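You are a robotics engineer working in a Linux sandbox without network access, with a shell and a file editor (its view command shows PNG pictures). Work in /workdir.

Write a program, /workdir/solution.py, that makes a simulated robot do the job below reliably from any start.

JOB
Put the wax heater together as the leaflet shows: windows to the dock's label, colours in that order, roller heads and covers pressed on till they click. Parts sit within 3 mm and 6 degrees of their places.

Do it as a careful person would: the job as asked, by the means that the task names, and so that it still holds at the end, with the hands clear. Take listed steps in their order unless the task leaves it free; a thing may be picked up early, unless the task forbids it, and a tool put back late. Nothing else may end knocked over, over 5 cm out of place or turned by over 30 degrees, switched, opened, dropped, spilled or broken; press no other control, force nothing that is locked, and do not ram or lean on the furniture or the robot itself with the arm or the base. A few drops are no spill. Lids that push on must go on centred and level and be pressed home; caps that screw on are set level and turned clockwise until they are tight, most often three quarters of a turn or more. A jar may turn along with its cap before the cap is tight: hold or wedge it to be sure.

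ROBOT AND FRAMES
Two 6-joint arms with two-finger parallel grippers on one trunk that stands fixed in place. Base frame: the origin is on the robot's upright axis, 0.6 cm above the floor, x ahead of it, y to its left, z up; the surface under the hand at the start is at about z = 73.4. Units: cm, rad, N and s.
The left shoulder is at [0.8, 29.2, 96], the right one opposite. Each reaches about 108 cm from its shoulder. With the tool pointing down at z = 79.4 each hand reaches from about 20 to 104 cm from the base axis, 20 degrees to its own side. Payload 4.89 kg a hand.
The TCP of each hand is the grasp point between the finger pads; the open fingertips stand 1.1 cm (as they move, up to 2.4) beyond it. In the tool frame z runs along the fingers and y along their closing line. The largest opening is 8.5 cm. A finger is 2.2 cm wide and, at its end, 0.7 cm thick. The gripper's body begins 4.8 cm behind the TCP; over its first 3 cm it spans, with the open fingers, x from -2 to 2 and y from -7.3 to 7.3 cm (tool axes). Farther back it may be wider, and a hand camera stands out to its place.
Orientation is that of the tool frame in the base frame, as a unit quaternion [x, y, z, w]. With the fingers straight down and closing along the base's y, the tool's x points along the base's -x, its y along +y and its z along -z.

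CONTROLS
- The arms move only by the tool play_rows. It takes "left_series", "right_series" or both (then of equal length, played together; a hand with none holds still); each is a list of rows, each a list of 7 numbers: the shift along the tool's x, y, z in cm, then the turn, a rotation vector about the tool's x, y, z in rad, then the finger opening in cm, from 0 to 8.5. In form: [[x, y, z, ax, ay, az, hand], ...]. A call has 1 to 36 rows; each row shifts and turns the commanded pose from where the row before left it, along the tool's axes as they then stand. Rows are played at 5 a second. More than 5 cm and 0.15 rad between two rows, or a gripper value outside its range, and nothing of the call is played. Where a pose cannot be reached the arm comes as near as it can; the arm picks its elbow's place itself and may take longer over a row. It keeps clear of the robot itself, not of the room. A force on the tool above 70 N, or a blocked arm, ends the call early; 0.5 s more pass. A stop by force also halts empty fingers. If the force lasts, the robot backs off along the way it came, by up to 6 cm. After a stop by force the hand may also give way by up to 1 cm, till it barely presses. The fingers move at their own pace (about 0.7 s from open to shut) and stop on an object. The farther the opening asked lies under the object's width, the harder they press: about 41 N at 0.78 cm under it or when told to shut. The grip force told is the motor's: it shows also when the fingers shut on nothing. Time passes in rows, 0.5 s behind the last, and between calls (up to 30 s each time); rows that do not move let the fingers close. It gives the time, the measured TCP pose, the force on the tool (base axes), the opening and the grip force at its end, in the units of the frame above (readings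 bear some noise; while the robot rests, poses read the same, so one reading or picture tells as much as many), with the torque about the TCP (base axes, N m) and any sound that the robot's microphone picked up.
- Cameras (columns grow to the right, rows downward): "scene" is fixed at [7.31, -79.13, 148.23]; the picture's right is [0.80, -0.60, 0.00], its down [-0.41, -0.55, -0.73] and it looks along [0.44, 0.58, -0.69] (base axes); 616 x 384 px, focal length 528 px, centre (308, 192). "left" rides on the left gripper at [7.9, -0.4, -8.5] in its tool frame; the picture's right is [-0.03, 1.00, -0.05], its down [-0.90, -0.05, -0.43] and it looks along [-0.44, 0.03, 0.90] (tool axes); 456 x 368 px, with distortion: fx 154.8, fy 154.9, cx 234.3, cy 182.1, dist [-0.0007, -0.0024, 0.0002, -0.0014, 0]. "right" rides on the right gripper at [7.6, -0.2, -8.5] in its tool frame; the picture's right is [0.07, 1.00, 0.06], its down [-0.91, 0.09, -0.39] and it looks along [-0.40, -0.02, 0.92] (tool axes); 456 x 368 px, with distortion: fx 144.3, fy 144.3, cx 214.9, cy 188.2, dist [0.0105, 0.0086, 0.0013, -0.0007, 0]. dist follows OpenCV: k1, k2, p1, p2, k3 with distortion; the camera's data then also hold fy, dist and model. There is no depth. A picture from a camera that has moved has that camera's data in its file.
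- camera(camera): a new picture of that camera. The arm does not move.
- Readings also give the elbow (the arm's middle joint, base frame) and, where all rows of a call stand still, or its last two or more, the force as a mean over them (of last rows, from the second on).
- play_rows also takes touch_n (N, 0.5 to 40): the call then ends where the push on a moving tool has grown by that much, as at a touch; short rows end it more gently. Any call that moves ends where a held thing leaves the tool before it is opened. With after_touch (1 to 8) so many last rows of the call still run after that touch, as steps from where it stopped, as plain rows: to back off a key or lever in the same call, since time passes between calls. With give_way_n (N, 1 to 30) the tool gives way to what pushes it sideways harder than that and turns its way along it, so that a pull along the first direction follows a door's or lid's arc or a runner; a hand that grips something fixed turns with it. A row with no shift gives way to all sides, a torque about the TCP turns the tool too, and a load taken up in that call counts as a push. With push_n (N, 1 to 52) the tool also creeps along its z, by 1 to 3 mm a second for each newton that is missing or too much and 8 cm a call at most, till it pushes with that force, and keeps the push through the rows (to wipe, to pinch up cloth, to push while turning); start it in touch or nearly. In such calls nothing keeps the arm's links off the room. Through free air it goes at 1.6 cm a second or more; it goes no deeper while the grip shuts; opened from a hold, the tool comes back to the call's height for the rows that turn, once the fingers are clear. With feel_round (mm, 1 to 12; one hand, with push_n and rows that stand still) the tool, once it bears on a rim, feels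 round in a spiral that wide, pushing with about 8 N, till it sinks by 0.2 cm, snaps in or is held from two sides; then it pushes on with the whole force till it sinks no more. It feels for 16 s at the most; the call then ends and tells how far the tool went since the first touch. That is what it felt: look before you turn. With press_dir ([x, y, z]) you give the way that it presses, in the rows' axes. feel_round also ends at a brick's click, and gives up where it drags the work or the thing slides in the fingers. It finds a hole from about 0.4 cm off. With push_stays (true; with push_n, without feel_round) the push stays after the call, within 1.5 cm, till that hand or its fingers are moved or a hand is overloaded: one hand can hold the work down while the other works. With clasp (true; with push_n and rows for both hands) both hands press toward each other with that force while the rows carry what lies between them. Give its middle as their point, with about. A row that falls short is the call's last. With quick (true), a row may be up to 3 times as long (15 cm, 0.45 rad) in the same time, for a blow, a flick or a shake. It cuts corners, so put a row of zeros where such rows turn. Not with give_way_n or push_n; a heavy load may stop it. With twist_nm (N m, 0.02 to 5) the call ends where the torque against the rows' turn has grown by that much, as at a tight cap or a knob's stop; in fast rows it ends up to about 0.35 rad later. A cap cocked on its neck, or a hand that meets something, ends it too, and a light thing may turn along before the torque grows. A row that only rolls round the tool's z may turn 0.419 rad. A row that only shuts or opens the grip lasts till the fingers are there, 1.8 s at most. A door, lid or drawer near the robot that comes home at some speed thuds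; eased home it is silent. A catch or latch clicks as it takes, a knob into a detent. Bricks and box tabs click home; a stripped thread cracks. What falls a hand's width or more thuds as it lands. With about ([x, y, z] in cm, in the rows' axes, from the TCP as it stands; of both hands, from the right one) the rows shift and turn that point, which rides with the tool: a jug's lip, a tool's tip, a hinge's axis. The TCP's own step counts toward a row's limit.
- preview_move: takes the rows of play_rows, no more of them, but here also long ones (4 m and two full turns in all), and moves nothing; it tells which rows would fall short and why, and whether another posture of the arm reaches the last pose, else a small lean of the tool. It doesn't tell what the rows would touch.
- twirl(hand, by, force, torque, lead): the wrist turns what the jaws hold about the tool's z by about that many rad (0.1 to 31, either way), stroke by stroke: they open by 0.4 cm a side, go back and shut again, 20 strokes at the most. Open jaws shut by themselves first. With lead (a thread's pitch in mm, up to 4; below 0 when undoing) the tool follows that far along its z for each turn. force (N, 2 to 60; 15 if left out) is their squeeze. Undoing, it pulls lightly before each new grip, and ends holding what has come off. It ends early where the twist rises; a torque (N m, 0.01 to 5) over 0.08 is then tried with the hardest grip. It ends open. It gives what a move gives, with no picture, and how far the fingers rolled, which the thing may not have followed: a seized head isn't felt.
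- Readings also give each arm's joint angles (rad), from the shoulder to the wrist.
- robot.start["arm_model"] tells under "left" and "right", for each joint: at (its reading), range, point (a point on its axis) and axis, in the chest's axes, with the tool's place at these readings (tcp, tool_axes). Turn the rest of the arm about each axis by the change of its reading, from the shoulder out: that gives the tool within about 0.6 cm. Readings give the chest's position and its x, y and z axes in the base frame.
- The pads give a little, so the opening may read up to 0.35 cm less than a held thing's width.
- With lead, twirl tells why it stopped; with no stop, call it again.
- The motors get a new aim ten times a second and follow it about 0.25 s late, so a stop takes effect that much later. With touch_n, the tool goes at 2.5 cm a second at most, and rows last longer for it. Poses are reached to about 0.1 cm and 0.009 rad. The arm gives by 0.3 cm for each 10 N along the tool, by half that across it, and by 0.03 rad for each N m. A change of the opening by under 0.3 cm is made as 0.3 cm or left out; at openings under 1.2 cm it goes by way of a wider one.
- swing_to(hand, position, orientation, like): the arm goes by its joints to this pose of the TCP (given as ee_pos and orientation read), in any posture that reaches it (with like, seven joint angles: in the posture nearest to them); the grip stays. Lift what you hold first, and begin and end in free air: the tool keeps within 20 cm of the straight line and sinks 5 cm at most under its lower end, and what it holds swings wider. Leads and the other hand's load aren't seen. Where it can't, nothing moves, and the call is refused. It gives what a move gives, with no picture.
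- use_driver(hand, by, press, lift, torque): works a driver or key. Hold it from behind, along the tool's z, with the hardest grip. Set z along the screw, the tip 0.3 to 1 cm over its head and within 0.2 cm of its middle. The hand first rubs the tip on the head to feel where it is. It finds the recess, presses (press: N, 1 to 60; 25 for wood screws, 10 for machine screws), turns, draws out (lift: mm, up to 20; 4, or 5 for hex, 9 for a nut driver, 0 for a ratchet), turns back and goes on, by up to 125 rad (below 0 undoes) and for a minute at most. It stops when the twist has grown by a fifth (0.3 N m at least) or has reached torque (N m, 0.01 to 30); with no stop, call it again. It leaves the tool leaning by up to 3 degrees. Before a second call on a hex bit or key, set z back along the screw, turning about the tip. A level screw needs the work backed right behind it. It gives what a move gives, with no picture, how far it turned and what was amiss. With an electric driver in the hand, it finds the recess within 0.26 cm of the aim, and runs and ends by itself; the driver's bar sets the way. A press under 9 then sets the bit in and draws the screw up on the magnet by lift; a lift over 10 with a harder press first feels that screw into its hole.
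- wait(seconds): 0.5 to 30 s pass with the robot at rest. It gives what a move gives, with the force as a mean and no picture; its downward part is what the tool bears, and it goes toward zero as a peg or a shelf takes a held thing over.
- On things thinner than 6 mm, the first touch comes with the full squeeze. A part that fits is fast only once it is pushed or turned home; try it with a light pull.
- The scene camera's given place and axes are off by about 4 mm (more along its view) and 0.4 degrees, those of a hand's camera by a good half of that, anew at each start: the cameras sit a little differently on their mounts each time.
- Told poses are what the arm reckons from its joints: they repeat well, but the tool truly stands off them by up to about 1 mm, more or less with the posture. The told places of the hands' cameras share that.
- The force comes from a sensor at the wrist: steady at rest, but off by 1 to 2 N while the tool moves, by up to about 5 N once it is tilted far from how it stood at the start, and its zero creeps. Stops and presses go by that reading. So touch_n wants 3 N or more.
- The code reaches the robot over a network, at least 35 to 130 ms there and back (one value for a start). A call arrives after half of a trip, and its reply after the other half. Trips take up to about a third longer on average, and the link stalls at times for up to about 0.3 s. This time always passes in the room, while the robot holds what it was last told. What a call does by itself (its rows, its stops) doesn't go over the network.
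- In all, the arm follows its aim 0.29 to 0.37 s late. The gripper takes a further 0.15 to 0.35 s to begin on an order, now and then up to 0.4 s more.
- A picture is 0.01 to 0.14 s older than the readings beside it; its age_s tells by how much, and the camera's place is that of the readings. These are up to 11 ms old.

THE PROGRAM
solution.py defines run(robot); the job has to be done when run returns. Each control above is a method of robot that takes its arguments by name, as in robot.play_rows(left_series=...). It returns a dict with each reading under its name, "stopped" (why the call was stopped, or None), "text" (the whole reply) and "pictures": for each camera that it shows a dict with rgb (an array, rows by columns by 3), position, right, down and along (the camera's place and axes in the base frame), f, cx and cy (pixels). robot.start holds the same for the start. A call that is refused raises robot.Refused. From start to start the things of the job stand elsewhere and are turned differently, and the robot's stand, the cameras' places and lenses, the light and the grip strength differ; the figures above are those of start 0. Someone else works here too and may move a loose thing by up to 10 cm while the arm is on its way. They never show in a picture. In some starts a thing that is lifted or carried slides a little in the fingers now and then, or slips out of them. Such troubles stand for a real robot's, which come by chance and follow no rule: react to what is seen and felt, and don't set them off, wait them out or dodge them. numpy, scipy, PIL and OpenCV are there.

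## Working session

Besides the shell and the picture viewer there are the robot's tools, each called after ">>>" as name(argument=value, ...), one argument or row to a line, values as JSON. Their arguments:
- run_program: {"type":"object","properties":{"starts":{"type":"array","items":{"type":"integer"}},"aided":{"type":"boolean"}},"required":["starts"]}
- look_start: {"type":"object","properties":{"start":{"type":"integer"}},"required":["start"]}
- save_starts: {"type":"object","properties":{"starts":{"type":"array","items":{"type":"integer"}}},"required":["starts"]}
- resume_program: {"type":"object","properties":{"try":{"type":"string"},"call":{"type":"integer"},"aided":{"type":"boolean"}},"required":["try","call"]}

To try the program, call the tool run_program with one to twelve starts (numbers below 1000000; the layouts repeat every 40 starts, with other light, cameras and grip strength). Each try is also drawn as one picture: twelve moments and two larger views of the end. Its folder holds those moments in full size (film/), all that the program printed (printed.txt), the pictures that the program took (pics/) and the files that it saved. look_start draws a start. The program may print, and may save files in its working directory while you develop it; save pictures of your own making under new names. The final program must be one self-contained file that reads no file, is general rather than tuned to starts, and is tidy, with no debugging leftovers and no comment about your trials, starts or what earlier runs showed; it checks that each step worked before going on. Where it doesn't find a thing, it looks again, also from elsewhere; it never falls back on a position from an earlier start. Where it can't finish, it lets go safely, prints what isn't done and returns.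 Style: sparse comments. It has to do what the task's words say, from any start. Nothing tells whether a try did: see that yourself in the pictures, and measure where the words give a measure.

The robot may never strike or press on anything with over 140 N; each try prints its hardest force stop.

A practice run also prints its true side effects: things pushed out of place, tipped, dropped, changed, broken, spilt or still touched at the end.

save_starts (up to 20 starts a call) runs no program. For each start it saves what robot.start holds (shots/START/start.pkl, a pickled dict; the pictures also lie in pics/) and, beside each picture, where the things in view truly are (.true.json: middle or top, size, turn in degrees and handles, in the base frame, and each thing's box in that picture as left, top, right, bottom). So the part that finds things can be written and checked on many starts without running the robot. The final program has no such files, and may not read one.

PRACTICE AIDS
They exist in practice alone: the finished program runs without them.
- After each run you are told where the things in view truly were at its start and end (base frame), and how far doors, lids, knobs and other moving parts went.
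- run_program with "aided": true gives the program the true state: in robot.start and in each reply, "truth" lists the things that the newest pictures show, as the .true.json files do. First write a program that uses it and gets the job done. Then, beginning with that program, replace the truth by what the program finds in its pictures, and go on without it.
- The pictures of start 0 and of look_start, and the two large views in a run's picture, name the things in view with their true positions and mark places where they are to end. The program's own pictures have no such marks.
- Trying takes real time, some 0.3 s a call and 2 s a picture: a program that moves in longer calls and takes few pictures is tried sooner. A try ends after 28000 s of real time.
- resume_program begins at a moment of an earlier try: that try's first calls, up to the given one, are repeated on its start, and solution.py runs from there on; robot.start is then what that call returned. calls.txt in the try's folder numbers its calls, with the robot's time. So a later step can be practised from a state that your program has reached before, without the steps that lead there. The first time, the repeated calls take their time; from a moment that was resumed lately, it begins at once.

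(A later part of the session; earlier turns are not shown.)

>>> run_program(
  starts=[44,45,46,47,48,49,50,51,52,53,54,55],
  aided=true,
)

```text
start 44: the program ran to its end; ended at 84 s after 66 calls; force stops 0; side effects: none; picture: runs/008_start44/film.png
truly, at the start (base frame, cm): cartridge heater middle [34.0, 34.8, 76.0], turned -120.0 degrees; yellow wax cartridge middle [41.3, -35.5, 79.9], turned -2.0 degrees; cartridge heater middle [29.7, 24.5, 80.8], turned 83.0 degrees; pink wax cartridge middle [50.2, -25.6, 81.1], turned 91.0 degrees; cartridge heater middle [47.4, 32.4, 79.6], turned 42.0 degrees; green wax cartridge middle [51.5, -40.9, 75.5], turned -13.0 degrees; roller head middle [36.7, 22.4, 76.7], turned -165.0 degrees; dust cover middle [47.7, -18.0, 77.2], turned 107.0 degrees; roller head middle [44.5, 20.7, 76.7], turned 171.0 degrees; dust cover middle [28.7, 13.2, 77.2], turned 49.0 degrees; roller head middle [57.2, 6.0, 76.7], turned 51.0 degrees; dust cover middle [34.3, -12.4, 77.2], turned -30.0 degrees; wax heater leaflet middle [75.2, -9.1, 87.6], turned -93.0 degrees; heater dock middle [47.8, -1.2, 77.3], turned -89.0 degrees; black job board middle [43.3, -1.2, 76.0], turned -89.0 degrees; towel middle [73.1, 35.3, 76.8], its own corners [[83.2, 38.8, 76.6], [79.4, 28.8, 74.6], [79.7, 30.0, 75.2], [67.0, 47.7, 75.4]], 23% lying open
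truly, at the end (base frame, cm): cartridge heater middle [34.0, 34.8, 76.0], turned -120.0 degrees; yellow wax cartridge middle [41.3, -35.5, 79.9], turned -2.0 degrees; cartridge heater middle [29.7, 24.5, 80.8], turned 83.0 degrees; pink wax cartridge middle [50.2, -25.6, 81.1], turned 91.0 degrees; cartridge heater middle [47.4, 32.4, 79.6], turned 42.0 degrees; green wax cartridge middle [51.5, -40.9, 75.5], turned -13.0 degrees; roller head middle [36.7, 22.4, 76.7], turned -165.0 degrees; dust cover middle [47.7, -18.0, 77.2], turned 107.0 degrees; roller head middle [44.5, 20.7, 76.7], turned 171.0 degrees; dust cover middle [28.7, 13.2, 77.2], turned 49.0 degrees; roller head middle [57.2, 6.0, 76.7], turned 51.0 degrees; dust cover middle [34.3, -12.4, 77.2], turned -30.0 degrees; pump head middle [60.0, -78.8, 81.1], turned -89.0 degrees
T 64.88563203811646

start 45: the program ran to its end; ended at 76 s after 66 calls; force stops 0; side effects: none; picture: runs/008_start45/film.png
truly, at the start (base frame, cm): cartridge heater middle [65.1, 11.6, 80.5], turned -64.0 degrees; yellow wax cartridge middle [69.3, -26.0, 79.7], turned 29.0 degrees; cartridge heater middle [87.5, 40.5, 79.3], turned 92.0 degrees; pink wax cartridge middle [77.3, -17.5, 80.9], turned 78.0 degrees; cartridge heater middle [83.0, 29.8, 80.5], turned -174.0 degrees; green wax cartridge middle [78.8, -26.8, 79.7], turned 38.0 degrees; roller head middle [79.2, 22.7, 76.4], turned 148.0 degrees; dust cover middle [85.5, -16.1, 76.9], turned -112.0 degrees; roller head middle [85.2, -3.5, 76.4], turned -96.0 degrees; dust cover middle [59.6, -23.3, 75.7], turned 170.0 degrees; roller head middle [72.9, 37.4, 76.4], turned -109.0 degrees; dust cover middle [70.0, 24.9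, 76.9], turned 64.0 degrees; heater dock middle [80.3, 6.9, 77.0], turned -102.0 degrees; black job board middle [75.9, 7.8, 75.7], turned -102.0 degrees
truly, at the end (base frame, cm): cartridge heater middle [65.1, 11.6, 80.5], turned -64.0 degrees; yellow wax cartridge middle [69.3, -26.0, 79.7], turned 29.0 degrees; cartridge heater middle [87.5, 40.5, 79.3], turned 92.0 degrees; pink wax cartridge middle [77.3, -17.5, 80.9], turned 78.0 degrees; cartridge heater middle [83.0, 29.8, 80.5], turned -174.0 degrees; green wax cartridge middle [78.8, -26.8, 79.7], turned 38.0 degrees; roller head middle [79.2, 22.7, 76.4], turned 148.0 degrees; dust cover middle [85.5, -16.1, 76.9], turned -112.0 degrees; roller head middle [85.2, -3.5, 76.4], turned -96.0 degrees; dust cover middle [59.6, -23.3, 75.7], turned 170.0 degrees; roller head middle [72.9, 37.4, 76.4], turned -109.0 degrees; dust cover middle [70.0, 24.9, 76.9], turned 64.0 degrees
T 63.27384543418884

start 46: the program ran to its end; ended at 73 s after 66 calls; force stops 0; side effects: none; picture: runs/008_start46/film.png
truly, at the start (base frame, cm): cartridge heater middle [38.6, -13.3, 80.6], turned 122.0 degrees; yellow wax cartridge middle [44.7, -39.2, 80.9], turned 5.0 degrees; cartridge heater middle [32.0, 23.2, 79.4], turned -46.0 degrees; pink wax cartridge middle [55.7, -39.0, 80.9], turned -170.0 degrees; cartridge heater middle [57.1, 18.9, 80.6], turned 58.0 degrees; green wax cartridge middle [37.0, -34.7, 80.9], turned 91.0 degrees; roller head middle [40.6, 24.2, 75.2], turned -161.0 degrees; dust cover middle [35.1, -0.3, 77.0], turned 86.0 degrees; roller head middle [61.0, 9.5, 76.4], turned -73.0 degrees; dust cover middle [53.7, -28.3, 77.0], turned 93.0 degrees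; roller head middle [35.8, 7.9, 76.4], turned 12.0 degrees; dust cover middle [61.6, -13.3, 77.0], turned -89.0 degrees; heater dock middle [52.4, -9.8, 77.1], turned -89.0 degrees; wax heater leaflet middle [77.5, -7.2, 87.3], turned -92.0 degrees; black job board middle [47.9, -9.9, 75.8], turned -89.0 degrees; towel middle [77.5, 26.8, 76.5], its own corners [[87.6, 30.4, 76.3], [83.9, 20.4, 74.4], [84.2, 21.5, 74.9], [71.4, 39.2, 75.2]], 23% lying open
truly, at the end (base frame, cm): cartridge heater middle [38.6, -13.3, 80.6], turned 122.0 degrees; yellow wax cartridge middle [44.7, -39.2, 80.9], turned 5.0 degrees; cartridge heater middle [32.0, 23.2, 79.4], turned -46.0 degrees; pink wax cartridge middle [55.7, -39.0, 80.9], turned -170.0 degrees; cartridge heater middle [57.1, 18.9, 80.6], turned 58.0 degrees; green wax cartridge middle [37.0, -34.7, 80.9], turned 91.0 degrees; dust cover middle [35.1, -0.3, 77.0], turned 86.0 degrees; roller head middle [61.0, 9.5, 76.4], turned -73.0 degrees; dust cover middle [53.7, -28.3, 77.0], turned 93.0 degrees; roller head middle [35.8, 7.9, 76.4], turned 12.0 degrees; dust cover middle [61.6, -13.3, 77.0], turned -89.0 degrees
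T 58.469874143600464

start 47: the program ran to its end; ended at 74 s after 66 calls; force stops 0; side effects: none; picture: runs/008_start47/film.png
truly, at the start (base frame, cm): cartridge heater middle [52.7, 27.2, 80.5], turned 142.0 degrees; yellow wax cartridge middle [67.2, -33.3, 79.6], turned -94.0 degrees; cartridge heater middle [53.0, 20.4, 80.5], turned -7.0 degrees; pink wax cartridge middle [78.0, -35.9, 75.1], turned 2.0 degrees; cartridge heater middle [62.8, 34.0, 79.3], turned -13.0 degrees; green wax cartridge middle [58.4, -33.6, 79.6], turned -173.0 degrees; roller head middle [77.9, 27.4, 76.3], turned 84.0 degrees; dust cover middle [56.9, -9.7, 76.9], turned 120.0 degrees; roller head middle [49.5, -15.9, 75.1], turned 93.0 degrees; dust cover middle [73.9, -15.7, 76.9], turned -125.0 degrees; roller head middle [82.0, -5.1, 76.3], turned 49.0 degrees; dust cover middle [65.8, -16.4, 76.9], turned 90.0 degrees; black job board middle [66.9, 1.1, 75.7], turned -85.0 degrees; heater dock middle [71.3, 1.5, 77.0], turned -85.0 degrees
truly, at the end (base frame, cm): cartridge heater middle [52.7, 27.2, 80.5], turned 142.0 degrees; yellow wax cartridge middle [67.2, -33.3, 79.6], turned -94.0 degrees; cartridge heater middle [53.0, 20.4, 80.5], turned -7.0 degrees; pink wax cartridge middle [78.0, -35.9, 75.1], turned 2.0 degrees; cartridge heater middle [62.8, 34.0, 79.3], turned -13.0 degrees; green wax cartridge middle [58.4, -33.6, 79.6], turned -173.0 degrees; roller head middle [77.9, 27.4, 76.3], turned 84.0 degrees; dust cover middle [56.9, -9.7, 76.9], turned 120.0 degrees; roller head middle [49.5, -15.9, 75.1], turned 93.0 degrees; dust cover middle [73.9, -15.7, 76.9], turned -125.0 degrees; roller head middle [82.0,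 -5.1, 76.3], turned 49.0 degrees; dust cover middle [65.8, -16.4, 76.9], turned 90.0 degrees
T 62.77696442604065

start 48: the program ran to its end; ended at 72 s after 66 calls; force stops 0; side effects: none; picture: runs/008_start48/film.png
truly, at the start (base frame, cm): cartridge heater middle [36.7, 20.2, 80.4], turned -69.0 degrees; yellow wax cartridge middle [43.1, -34.0, 79.5], turned -74.0 degrees; cartridge heater middle [37.1, 8.0, 80.4], turned -130.0 degrees; pink wax cartridge middle [51.8, -24.8, 80.7], turned 84.0 degrees; cartridge heater middle [51.5, 24.7, 80.4], turned -112.0 degrees; green wax cartridge middle [50.3, -34.1, 79.5], turned 16.0 degrees; roller head middle [65.0, 22.8, 76.3], turned -119.0 degrees; dust cover middle [37.9, -28.6, 76.8], turned 143.0 degrees; roller head middle [61.0, 3.5, 76.3], turned 109.0 degrees; dust cover middle [33.3, 0.3, 76.8], turned -166.0 degrees; roller head middle [32.3, 30.1, 75.1], turned 86.0 degrees; dust cover middle [59.8, -10.1, 76.8], turned -76.0 degrees; wax heater leaflet middle [78.3, -11.4, 87.2], turned -86.0 degrees; heater dock middle [52.2, -0.2, 76.9], turned -96.0 degrees; black job board middle [47.7, 0.2, 75.6], turned -96.0 degrees
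truly, at the end (base frame, cm): cartridge heater middle [36.7, 20.2, 80.4], turned -69.0 degrees; yellow wax cartridge middle [43.1, -34.0, 79.5], turned -74.0 degrees; cartridge heater middle [37.1, 8.0, 80.4], turned -130.0 degrees; pink wax cartridge middle [51.8, -24.8, 80.7], turned 84.0 degrees; cartridge heater middle [51.5, 24.7, 80.4], turned -112.0 degrees; green wax cartridge middle [50.3, -34.1, 79.5], turned 16.0 degrees; roller head middle [65.0, 22.8, 76.3], turned -119.0 degrees; dust cover middle [37.9, -28.6, 76.8], turned 143.0 degrees; roller head middle [61.0, 3.5, 76.3], turned 109.0 degrees; dust cover middle [33.3, 0.3, 76.8], turned -166.0 degrees; roller head middle [32.3, 30.1, 75.1], turned 86.0 degrees; dust cover middle [59.8, -10.1, 76.8], turned -76.0 degrees; pump head middle [55.5, -78.7, 80.7], turned -96.0 degrees
T 62.658936977386475

start 49: the program ran to its end; ended at 76 s after 66 calls; force stops 0; side effects: none; picture: runs/008_start49/film.png
truly, at the start (base frame, cm): cartridge heater middle [34.4, 12.5, 80.1], turned 0.0 degrees; yellow wax cartridge middle [47.2, -38.0, 79.2], turned -52.0 degrees; cartridge heater middle [42.6, 13.2, 80.1], turned 62.0 degrees; pink wax cartridge middle [50.5, -28.8, 80.4], turned 89.0 degrees; cartridge heater middle [56.8, 21.7, 80.1], turned -94.0 degrees; green wax cartridge middle [41.2, -17.2, 80.4], turned 21.0 degrees; roller head middle [42.2, 23.7, 75.9], turned -132.0 degrees; dust cover middle [33.5, -18.3, 77.6], turned -166.0 degrees; roller head middle [33.7, 6.4, 75.9], turned 79.0 degrees; dust cover middle [32.5, -8.5, 76.5], turned 69.0 degrees; roller head middle [58.9, -10.2, 75.9], turned 85.0 degrees; dust cover middle [57.5, -26.1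, 76.5], turned -10.0 degrees; wax heater leaflet middle [75.4, -18.3, 86.8], turned -102.0 degrees; heater dock middle [50.0, -4.3, 76.6], turned -94.0 degrees; towel middle [78.1, 30.2, 76.0], its own corners [[88.4, 32.8, 75.8], [83.9, 23.2, 73.9], [84.3, 24.3, 74.4], [73.0, 43.0, 74.7]], 23% lying open; black job board middle [45.5, -4.0, 75.3], turned -94.0 degrees
truly, at the end (base frame, cm): cartridge heater middle [34.4, 12.5, 80.1], turned 0.0 degrees; yellow wax cartridge middle [47.2, -38.0, 79.2], turned -52.0 degrees; cartridge heater middle [42.6, 13.2, 80.1], turned 62.0 degrees; pink wax cartridge middle [50.5, -28.8, 80.4], turned 89.0 degrees; cartridge heater middle [56.8, 21.7, 80.1], turned -94.0 degrees; green wax cartridge middle [41.2, -17.2, 80.4], turned 21.0 degrees; dust cover middle [33.5, -18.3, 77.6], turned -166.0 degrees; roller head middle [33.7, 6.4, 75.9], turned 79.0 degrees; dust cover middle [32.5, -8.5, 76.5], turned 69.0 degrees; roller head middle [58.9, -10.2, 75.9], turned 85.0 degrees; dust cover middle [57.5, -26.1, 76.5], turned -10.0 degrees; pump head middle [56.2, -82.6, 80.4], turned -94.0 degrees
T 62.51957559585571

start 50: the program ran to its end; ended at 78 s after 66 calls; force stops 0; side effects: none; picture: runs/008_start50/film.png
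truly, at the start (base frame, cm): cartridge heater middle [85.6, 21.6, 80.8], turned 154.0 degrees; yellow wax cartridge middle [82.6, -11.7, 81.1], turned -85.0 degrees; cartridge heater middle [69.4, 13.2, 80.8], turned 16.0 degrees; pink wax cartridge middle [79.2, -21.9, 81.1], turned -107.0 degrees; cartridge heater middle [80.0, 38.0, 79.6], turned -95.0 degrees; green wax cartridge middle [84.0, -20.1, 81.1], turned 88.0 degrees; roller head middle [77.4, 24.5, 76.7], turned 165.0 degrees; dust cover middle [76.5, -13.6, 77.2], turned 162.0 degrees; roller head middle [63.1, 30.9, 76.7], turned 97.0 degrees; dust cover middle [64.3, 3.2, 77.2], turned 92.0 degrees; roller head middle [73.0, 34.4, 76.7], turned 54.0 degrees; dust cover middle [65.2, 21.3, 77.2], turned -174.0 degrees; black job board middle [78.2, 4.6, 76.0], turned -92.0 degrees; heater dock middle [82.7, 4.4, 77.3], turned -92.0 degrees
truly, at the end (base frame, cm): cartridge heater middle [85.6, 21.6, 80.8], turned 154.0 degrees; yellow wax cartridge middle [82.6, -11.7, 81.1], turned -85.0 degrees; cartridge heater middle [69.4, 13.2, 80.8], turned 16.0 degrees; pink wax cartridge middle [79.2, -21.9, 81.1], turned -107.0 degrees; cartridge heater middle [80.0, 38.0, 79.6], turned -95.0 degrees; green wax cartridge middle [84.0, -20.1, 81.1], turned 88.0 degrees; roller head middle [77.4, 24.5, 76.7], turned 165.0 degrees; dust cover middle [76.5, -13.6, 77.2], turned 162.0 degrees; roller head middle [63.1, 30.9, 76.7], turned 97.0 degrees; dust cover middle [64.3, 3.2, 77.2], turned 92.0 degrees; roller head middle [73.0, 34.4, 76.7], turned 54.0 degrees; dust cover middle [65.2, 21.3, 77.2], turned -174.0 degrees
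T 60.25780987739563

start 51: the program ran to its end; ended at 73 s after 66 calls; force stops 0; side effects: none; picture: runs/008_start51/film.png
truly, at the start (base frame, cm): cartridge heater middle [56.7, 20.3, 81.2], turned 9.0 degrees; yellow wax cartridge middle [42.6, -36.0, 75.8], turned 173.0 degrees; cartridge heater middle [39.8, 37.9, 80.0], turned -23.0 degrees; pink wax cartridge middle [48.2, -21.5, 81.5], turned 86.0 degrees; cartridge heater middle [47.8, 27.1, 81.2], turned 134.0 degrees; green wax cartridge middle [28.8, -29.7, 80.3], turned 114.0 degrees; roller head middle [35.5, 9.4, 77.0], turned -12.0 degrees; dust cover middle [36.1, -13.6, 77.6], turned 100.0 degrees; roller head middle [30.4, 28.6, 77.0], turned 80.0 degrees; dust cover middle [28.9, -7.2, 77.6], turned -144.0 degrees; roller head middle [40.7, 17.6, 77.0], turned 91.0 degrees; dust cover middle [43.6, -14.1, 77.6], turned 94.0 degrees; towel middle [75.9, 37.5, 77.2], its own corners [[86.2, 40.2, 76.9], [81.6, 30.5, 75.0], [82.0, 31.6, 75.6], [70.7, 50.3, 75.8]], 23% lying open; heater dock middle [47.7, 3.1, 77.7], turned -94.0 degrees; black job board middle [43.3, 3.4, 76.4], turned -94.0 degrees; wax heater leaflet middle [76.3, -3.5, 88.0], turned -101.0 degrees
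truly, at the end (base frame, cm): cartridge heater middle [56.7, 20.3, 81.2], turned 9.0 degrees; yellow wax cartridge middle [42.6, -36.0, 75.8], turned 173.0 degrees; cartridge heater middle [39.8, 37.9, 80.0], turned -23.0 degrees; pink wax cartridge middle [48.2, -21.5, 81.5], turned 86.0 degrees; cartridge heater middle [47.8, 27.1, 81.2], turned 134.0 degrees; green wax cartridge middle [28.8, -29.7, 80.3], turned 114.0 degrees; roller head middle [35.5, 9.4, 77.0], turned -12.0 degrees; dust cover middle [36.1, -13.6, 77.6], turned 100.0 degrees; roller head middle [30.4, 28.6, 77.0], turned 80.0 degrees; dust cover middle [28.9, -7.2, 77.6], turned -144.0 degrees; roller head middle [40.7, 17.6, 77.0], turned 91.0 degrees; dust cover middle [43.6, -14.1, 77.6], turned 94.0 degrees; pump head middle [53.9, -75.3, 81.5], turned -94.0 degrees
T 57.487592458724976

start 52: the program ran to its end; ended at 77 s after 66 calls; force stops 0; side effects: none; picture: runs/008_start52/film.png
truly, at the start (base frame, cm): cartridge heater middle [35.1, 14.6, 79.7], turned 98.0 degrees; yellow wax cartridge middle [47.2, -26.5, 78.8], turned -42.0 degrees; cartridge heater middle [45.3, 28.4, 79.7], turned 19.0 degrees; pink wax cartridge middle [58.0, -22.8, 78.8], turned 9.0 degrees; cartridge heater middle [48.6, 42.2, 78.5], turned -161.0 degrees; green wax cartridge middle [62.9, -4.6, 80.0], turned -31.0 degrees; roller head middle [33.5, 8.1, 75.5], turned 86.0 degrees; dust cover middle [37.2, -24.4, 75.9], turned 56.0 degrees; roller head middle [33.0, 39.3, 74.3], turned 39.0 degrees; dust cover middle [35.8, 0.6, 76.1], turned -74.0 degrees; roller head middle [50.5, 23.6, 75.5], turned -167.0 degrees; dust cover middle [39.0, -10.1, 76.1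], turned -172.0 degrees; towel middle [75.9, 47.0, 75.7], its own corners [[85.6, 51.4, 75.4], [82.7, 41.1, 73.5], [82.9, 42.2, 74.1], [68.7, 58.9, 74.3]], 23% lying open; wax heater leaflet middle [82.2, 8.2, 86.5], turned -96.0 degrees; heater dock middle [53.7, 8.5, 76.2], turned -84.0 degrees; pump head middle [72.4, -67.8, 80.0], turned -84.0 degrees
truly, at the end (base frame, cm): cartridge heater middle [35.1, 14.6, 79.7], turned 98.0 degrees; yellow wax cartridge middle [47.2, -26.5, 78.8], turned -42.0 degrees; cartridge heater middle [45.3, 28.4, 79.7], turned 19.0 degrees; pink wax cartridge middle [58.0, -22.8, 78.8], turned 9.0 degrees; cartridge heater middle [48.6, 42.2, 78.5], turned -161.0 degrees; green wax cartridge middle [62.9, -4.6, 80.0], turned -31.0 degrees; roller head middle [33.5, 8.1, 75.5], turned 86.0 degrees; dust cover middle [37.2, -24.4, 75.9], turned 56.0 degrees; roller head middle [33.0, 39.3, 74.3], turned 39.0 degrees; dust cover middle [35.8, 0.6, 76.1], turned -74.0 degrees; roller head middle [50.5, 23.6, 75.5], turned -167.0 degrees; dust cover middle [39.0, -10.1, 76.1], turned -172.0 degrees
T 59.90758562088013

start 53: the program ran to its end; ended at 78 s after 66 calls; force stops 0; side effects: none; picture: runs/008_start53/film.png
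truly, at the start (base frame, cm): cartridge heater middle [38.3, 43.1, 79.0], turned 147.0 degrees; yellow wax cartridge middle [46.1, -29.2, 74.8], turned 2.0 degrees; cartridge heater middle [38.0, 33.3, 80.2], turned -98.0 degrees; pink wax cartridge middle [54.8, -14.0, 80.5], turned 93.0 degrees; cartridge heater middle [47.5, 34.5, 80.2], turned -33.0 degrees; green wax cartridge middle [36.6, -2.3, 80.5], turned -1.0 degrees; roller head middle [50.1, 26.9, 76.0], turned -104.0 degrees; dust cover middle [59.8, -2.9, 76.6], turned 170.0 degrees; roller head middle [58.7, 31.4, 76.0], turned -86.0 degrees; dust cover middle [33.8, 13.8, 76.6], turned -64.0 degrees; roller head middle [57.0, 39.6, 76.0], turned 105.0 degrees; dust cover middle [59.1, 18.0, 76.6], turned -79.0 degrees; heater dock middle [51.5, 10.3, 76.7], turned -87.0 degrees; black job board middle [47.0, 10.1, 75.4], turned -87.0 degrees; wax heater leaflet middle [80.1, 9.0, 87.0], turned -97.0 degrees; towel middle [75.4, 47.8, 76.2], its own corners [[85.3, 51.7, 75.9], [81.9, 41.5, 74.0], [82.2, 42.7, 74.6], [68.8, 59.9, 74.8]], 23% lying open
truly, at the end (base frame, cm): cartridge heater middle [38.3, 43.1, 79.0], turned 147.0 degrees; yellow wax cartridge middle [46.1, -29.2, 74.8], turned 2.0 degrees; cartridge heater middle [38.0, 33.3, 80.2], turned -98.0 degrees; pink wax cartridge middle [54.8, -14.0, 80.5], turned 93.0 degrees; cartridge heater middle [47.5, 34.5, 80.2], turned -33.0 degrees; green wax cartridge middle [36.6, -2.3, 80.5], turned -1.0 degrees; roller head middle [50.1, 26.9, 76.0], turned -104.0 degrees; dust cover middle [59.8, -2.9, 76.6], turned 170.0 degrees; roller head middle [58.7, 31.4, 76.0], turned -86.0 degrees; dust cover middle [33.8, 13.8, 76.6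], turned -64.0 degrees; roller head middle [57.0, 39.6, 76.0], turned 105.0 degrees; dust cover middle [59.1, 18.0, 76.6], turned -79.0 degrees; pump head middle [66.7, -66.8, 80.5], turned -87.0 degrees
T 60.5331757068634

start 54: the program ran to its end; ended at 73 s after 66 calls; force stops 0; side effects: none; picture: runs/008_start54/film.png
truly, at the start (base frame, cm): cartridge heater middle [37.2, 15.2, 81.5], turned 71.0 degrees; yellow wax cartridge middle [43.1, -30.6, 81.8], turned 179.0 degrees; cartridge heater middle [31.5, 26.0, 81.5], turned -56.0 degrees; pink wax cartridge middle [47.4, -25.9, 81.8], turned 85.0 degrees; cartridge heater middle [50.3, 27.4, 81.5], turned 16.0 degrees; green wax cartridge middle [27.8, -9.4, 81.8], turned -98.0 degrees; roller head middle [55.0, -0.3, 77.3], turned 75.0 degrees; dust cover middle [27.5, -32.3, 77.4], turned 148.0 degrees; roller head middle [48.3, 21.4, 77.3], turned -23.0 degrees; dust cover middle [28.8, 1.1, 77.9], turned 141.0 degrees; roller head middle [39.2, 32.3, 76.1], turned -49.0 degrees; dust cover middle [28.9, -15.9, 77.9], turned -4.0 degrees; wax heater leaflet middle [73.9, -14.3, 88.3], turned -107.0 degrees; heater dock middle [47.7, -1.3, 78.0], turned -95.0 degrees; black job board middle [43.2, -0.9, 76.7], turned -95.0 degrees; towel middle [76.9, 32.2, 77.5], its own corners [[87.2, 34.6, 77.2], [82.4, 25.1, 75.3], [82.9, 26.2, 75.9], [72.1, 45.2, 76.1]], 23% lying open
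truly, at the end (base frame, cm): cartridge heater middle [37.2, 15.2, 81.5], turned 71.0 degrees; yellow wax cartridge middle [43.1, -30.6, 81.8], turned 179.0 degrees; cartridge heater middle [31.5, 26.0, 81.5], turned -56.0 degrees; pink wax cartridge middle [47.4, -25.9, 81.8], turned 85.0 degrees; cartridge heater middle [50.3, 27.4, 81.5], turned 16.0 degrees; green wax cartridge middle [27.8, -9.4, 81.8], turned -98.0 degrees; roller head middle [55.0, -0.3, 77.3], turned 75.0 degrees; dust cover middle [27.5, -32.3, 77.4], turned 148.0 degrees; roller head middle [48.3, 21.4, 77.3], turned -23.0 degrees; dust cover middle [28.8, 1.1, 77.9], turned 141.0 degrees; roller head middle [39.2, 32.3, 76.1], turned -49.0 degrees; dust cover middle [28.9, -15.9, 77.9], turned -4.0 degrees; pump head middle [51.5, -79.8, 81.8], turned -95.0 degrees
T 62.1645565032959

start 55: the program ran to its end; ended at 71 s after 66 calls; force stops 0; side effects: none; picture: runs/008_start55/film.png
truly, at the start (base frame, cm): cartridge heater middle [33.1, 0.4, 80.2], turned -45.0 degrees; yellow wax cartridge middle [55.4, -34.4, 79.3], turned -156.0 degrees; cartridge heater middle [40.2, 30.2, 79.0], turned -2.0 degrees; pink wax cartridge middle [57.7, -25.0, 80.5], turned 97.0 degrees; cartridge heater middle [54.9, 27.0, 80.2], turned -94.0 degrees; green wax cartridge middle [60.4, -17.7, 80.5], turned -174.0 degrees; roller head middle [41.0, 16.5, 76.1], turned 136.0 degrees; dust cover middle [39.6, -37.0, 75.4], turned 40.0 degrees; roller head middle [37.4, -18.6, 76.1], turned 170.0 degrees; dust cover middle [34.1, -11.8, 76.6], turned -86.0 degrees; roller head middle [35.2, 22.3, 76.1], turned 94.0 degrees; dust cover middle [63.7, -4.7, 76.6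], turned -24.0 degrees; wax heater leaflet middle [80.9, -3.3, 87.0], turned -81.0 degrees; heater dock middle [52.5, -0.9, 76.7], turned -83.0 degrees; towel middle [73.6, 38.2, 76.2], its own corners [[83.2, 42.8, 76.0], [80.6, 32.4, 74.0], [80.8, 33.6, 74.6], [66.1, 49.8, 74.8]], 23% lying open; black job board middle [48.1, -1.5, 75.4], turned -83.0 degrees
truly, at the end (base frame, cm): cartridge heater middle [33.1, 0.4, 80.2], turned -45.0 degrees; yellow wax cartridge middle [55.4, -34.4, 79.3], turned -156.0 degrees; cartridge heater middle [40.2, 30.2, 79.0], turned -2.0 degrees; pink wax cartridge middle [57.7, -25.0, 80.5], turned 97.0 degrees; cartridge heater middle [54.9, 27.0, 80.2], turned -94.0 degrees; green wax cartridge middle [60.4, -17.7, 80.5], turned -174.0 degrees; roller head middle [41.0, 16.5, 76.1], turned 136.0 degrees; dust cover middle [39.6, -37.0, 75.4], turned 40.0 degrees; roller head middle [37.4, -18.6, 76.1], turned 170.0 degrees; dust cover middle [34.1, -11.8, 76.6], turned -86.0 degrees; roller head middle [35.2, 22.3, 76.1], turned 94.0 degrees; dust cover middle [63.7, -4.7, 76.6], turned -24.0 degrees
T 61.18855881690979
```

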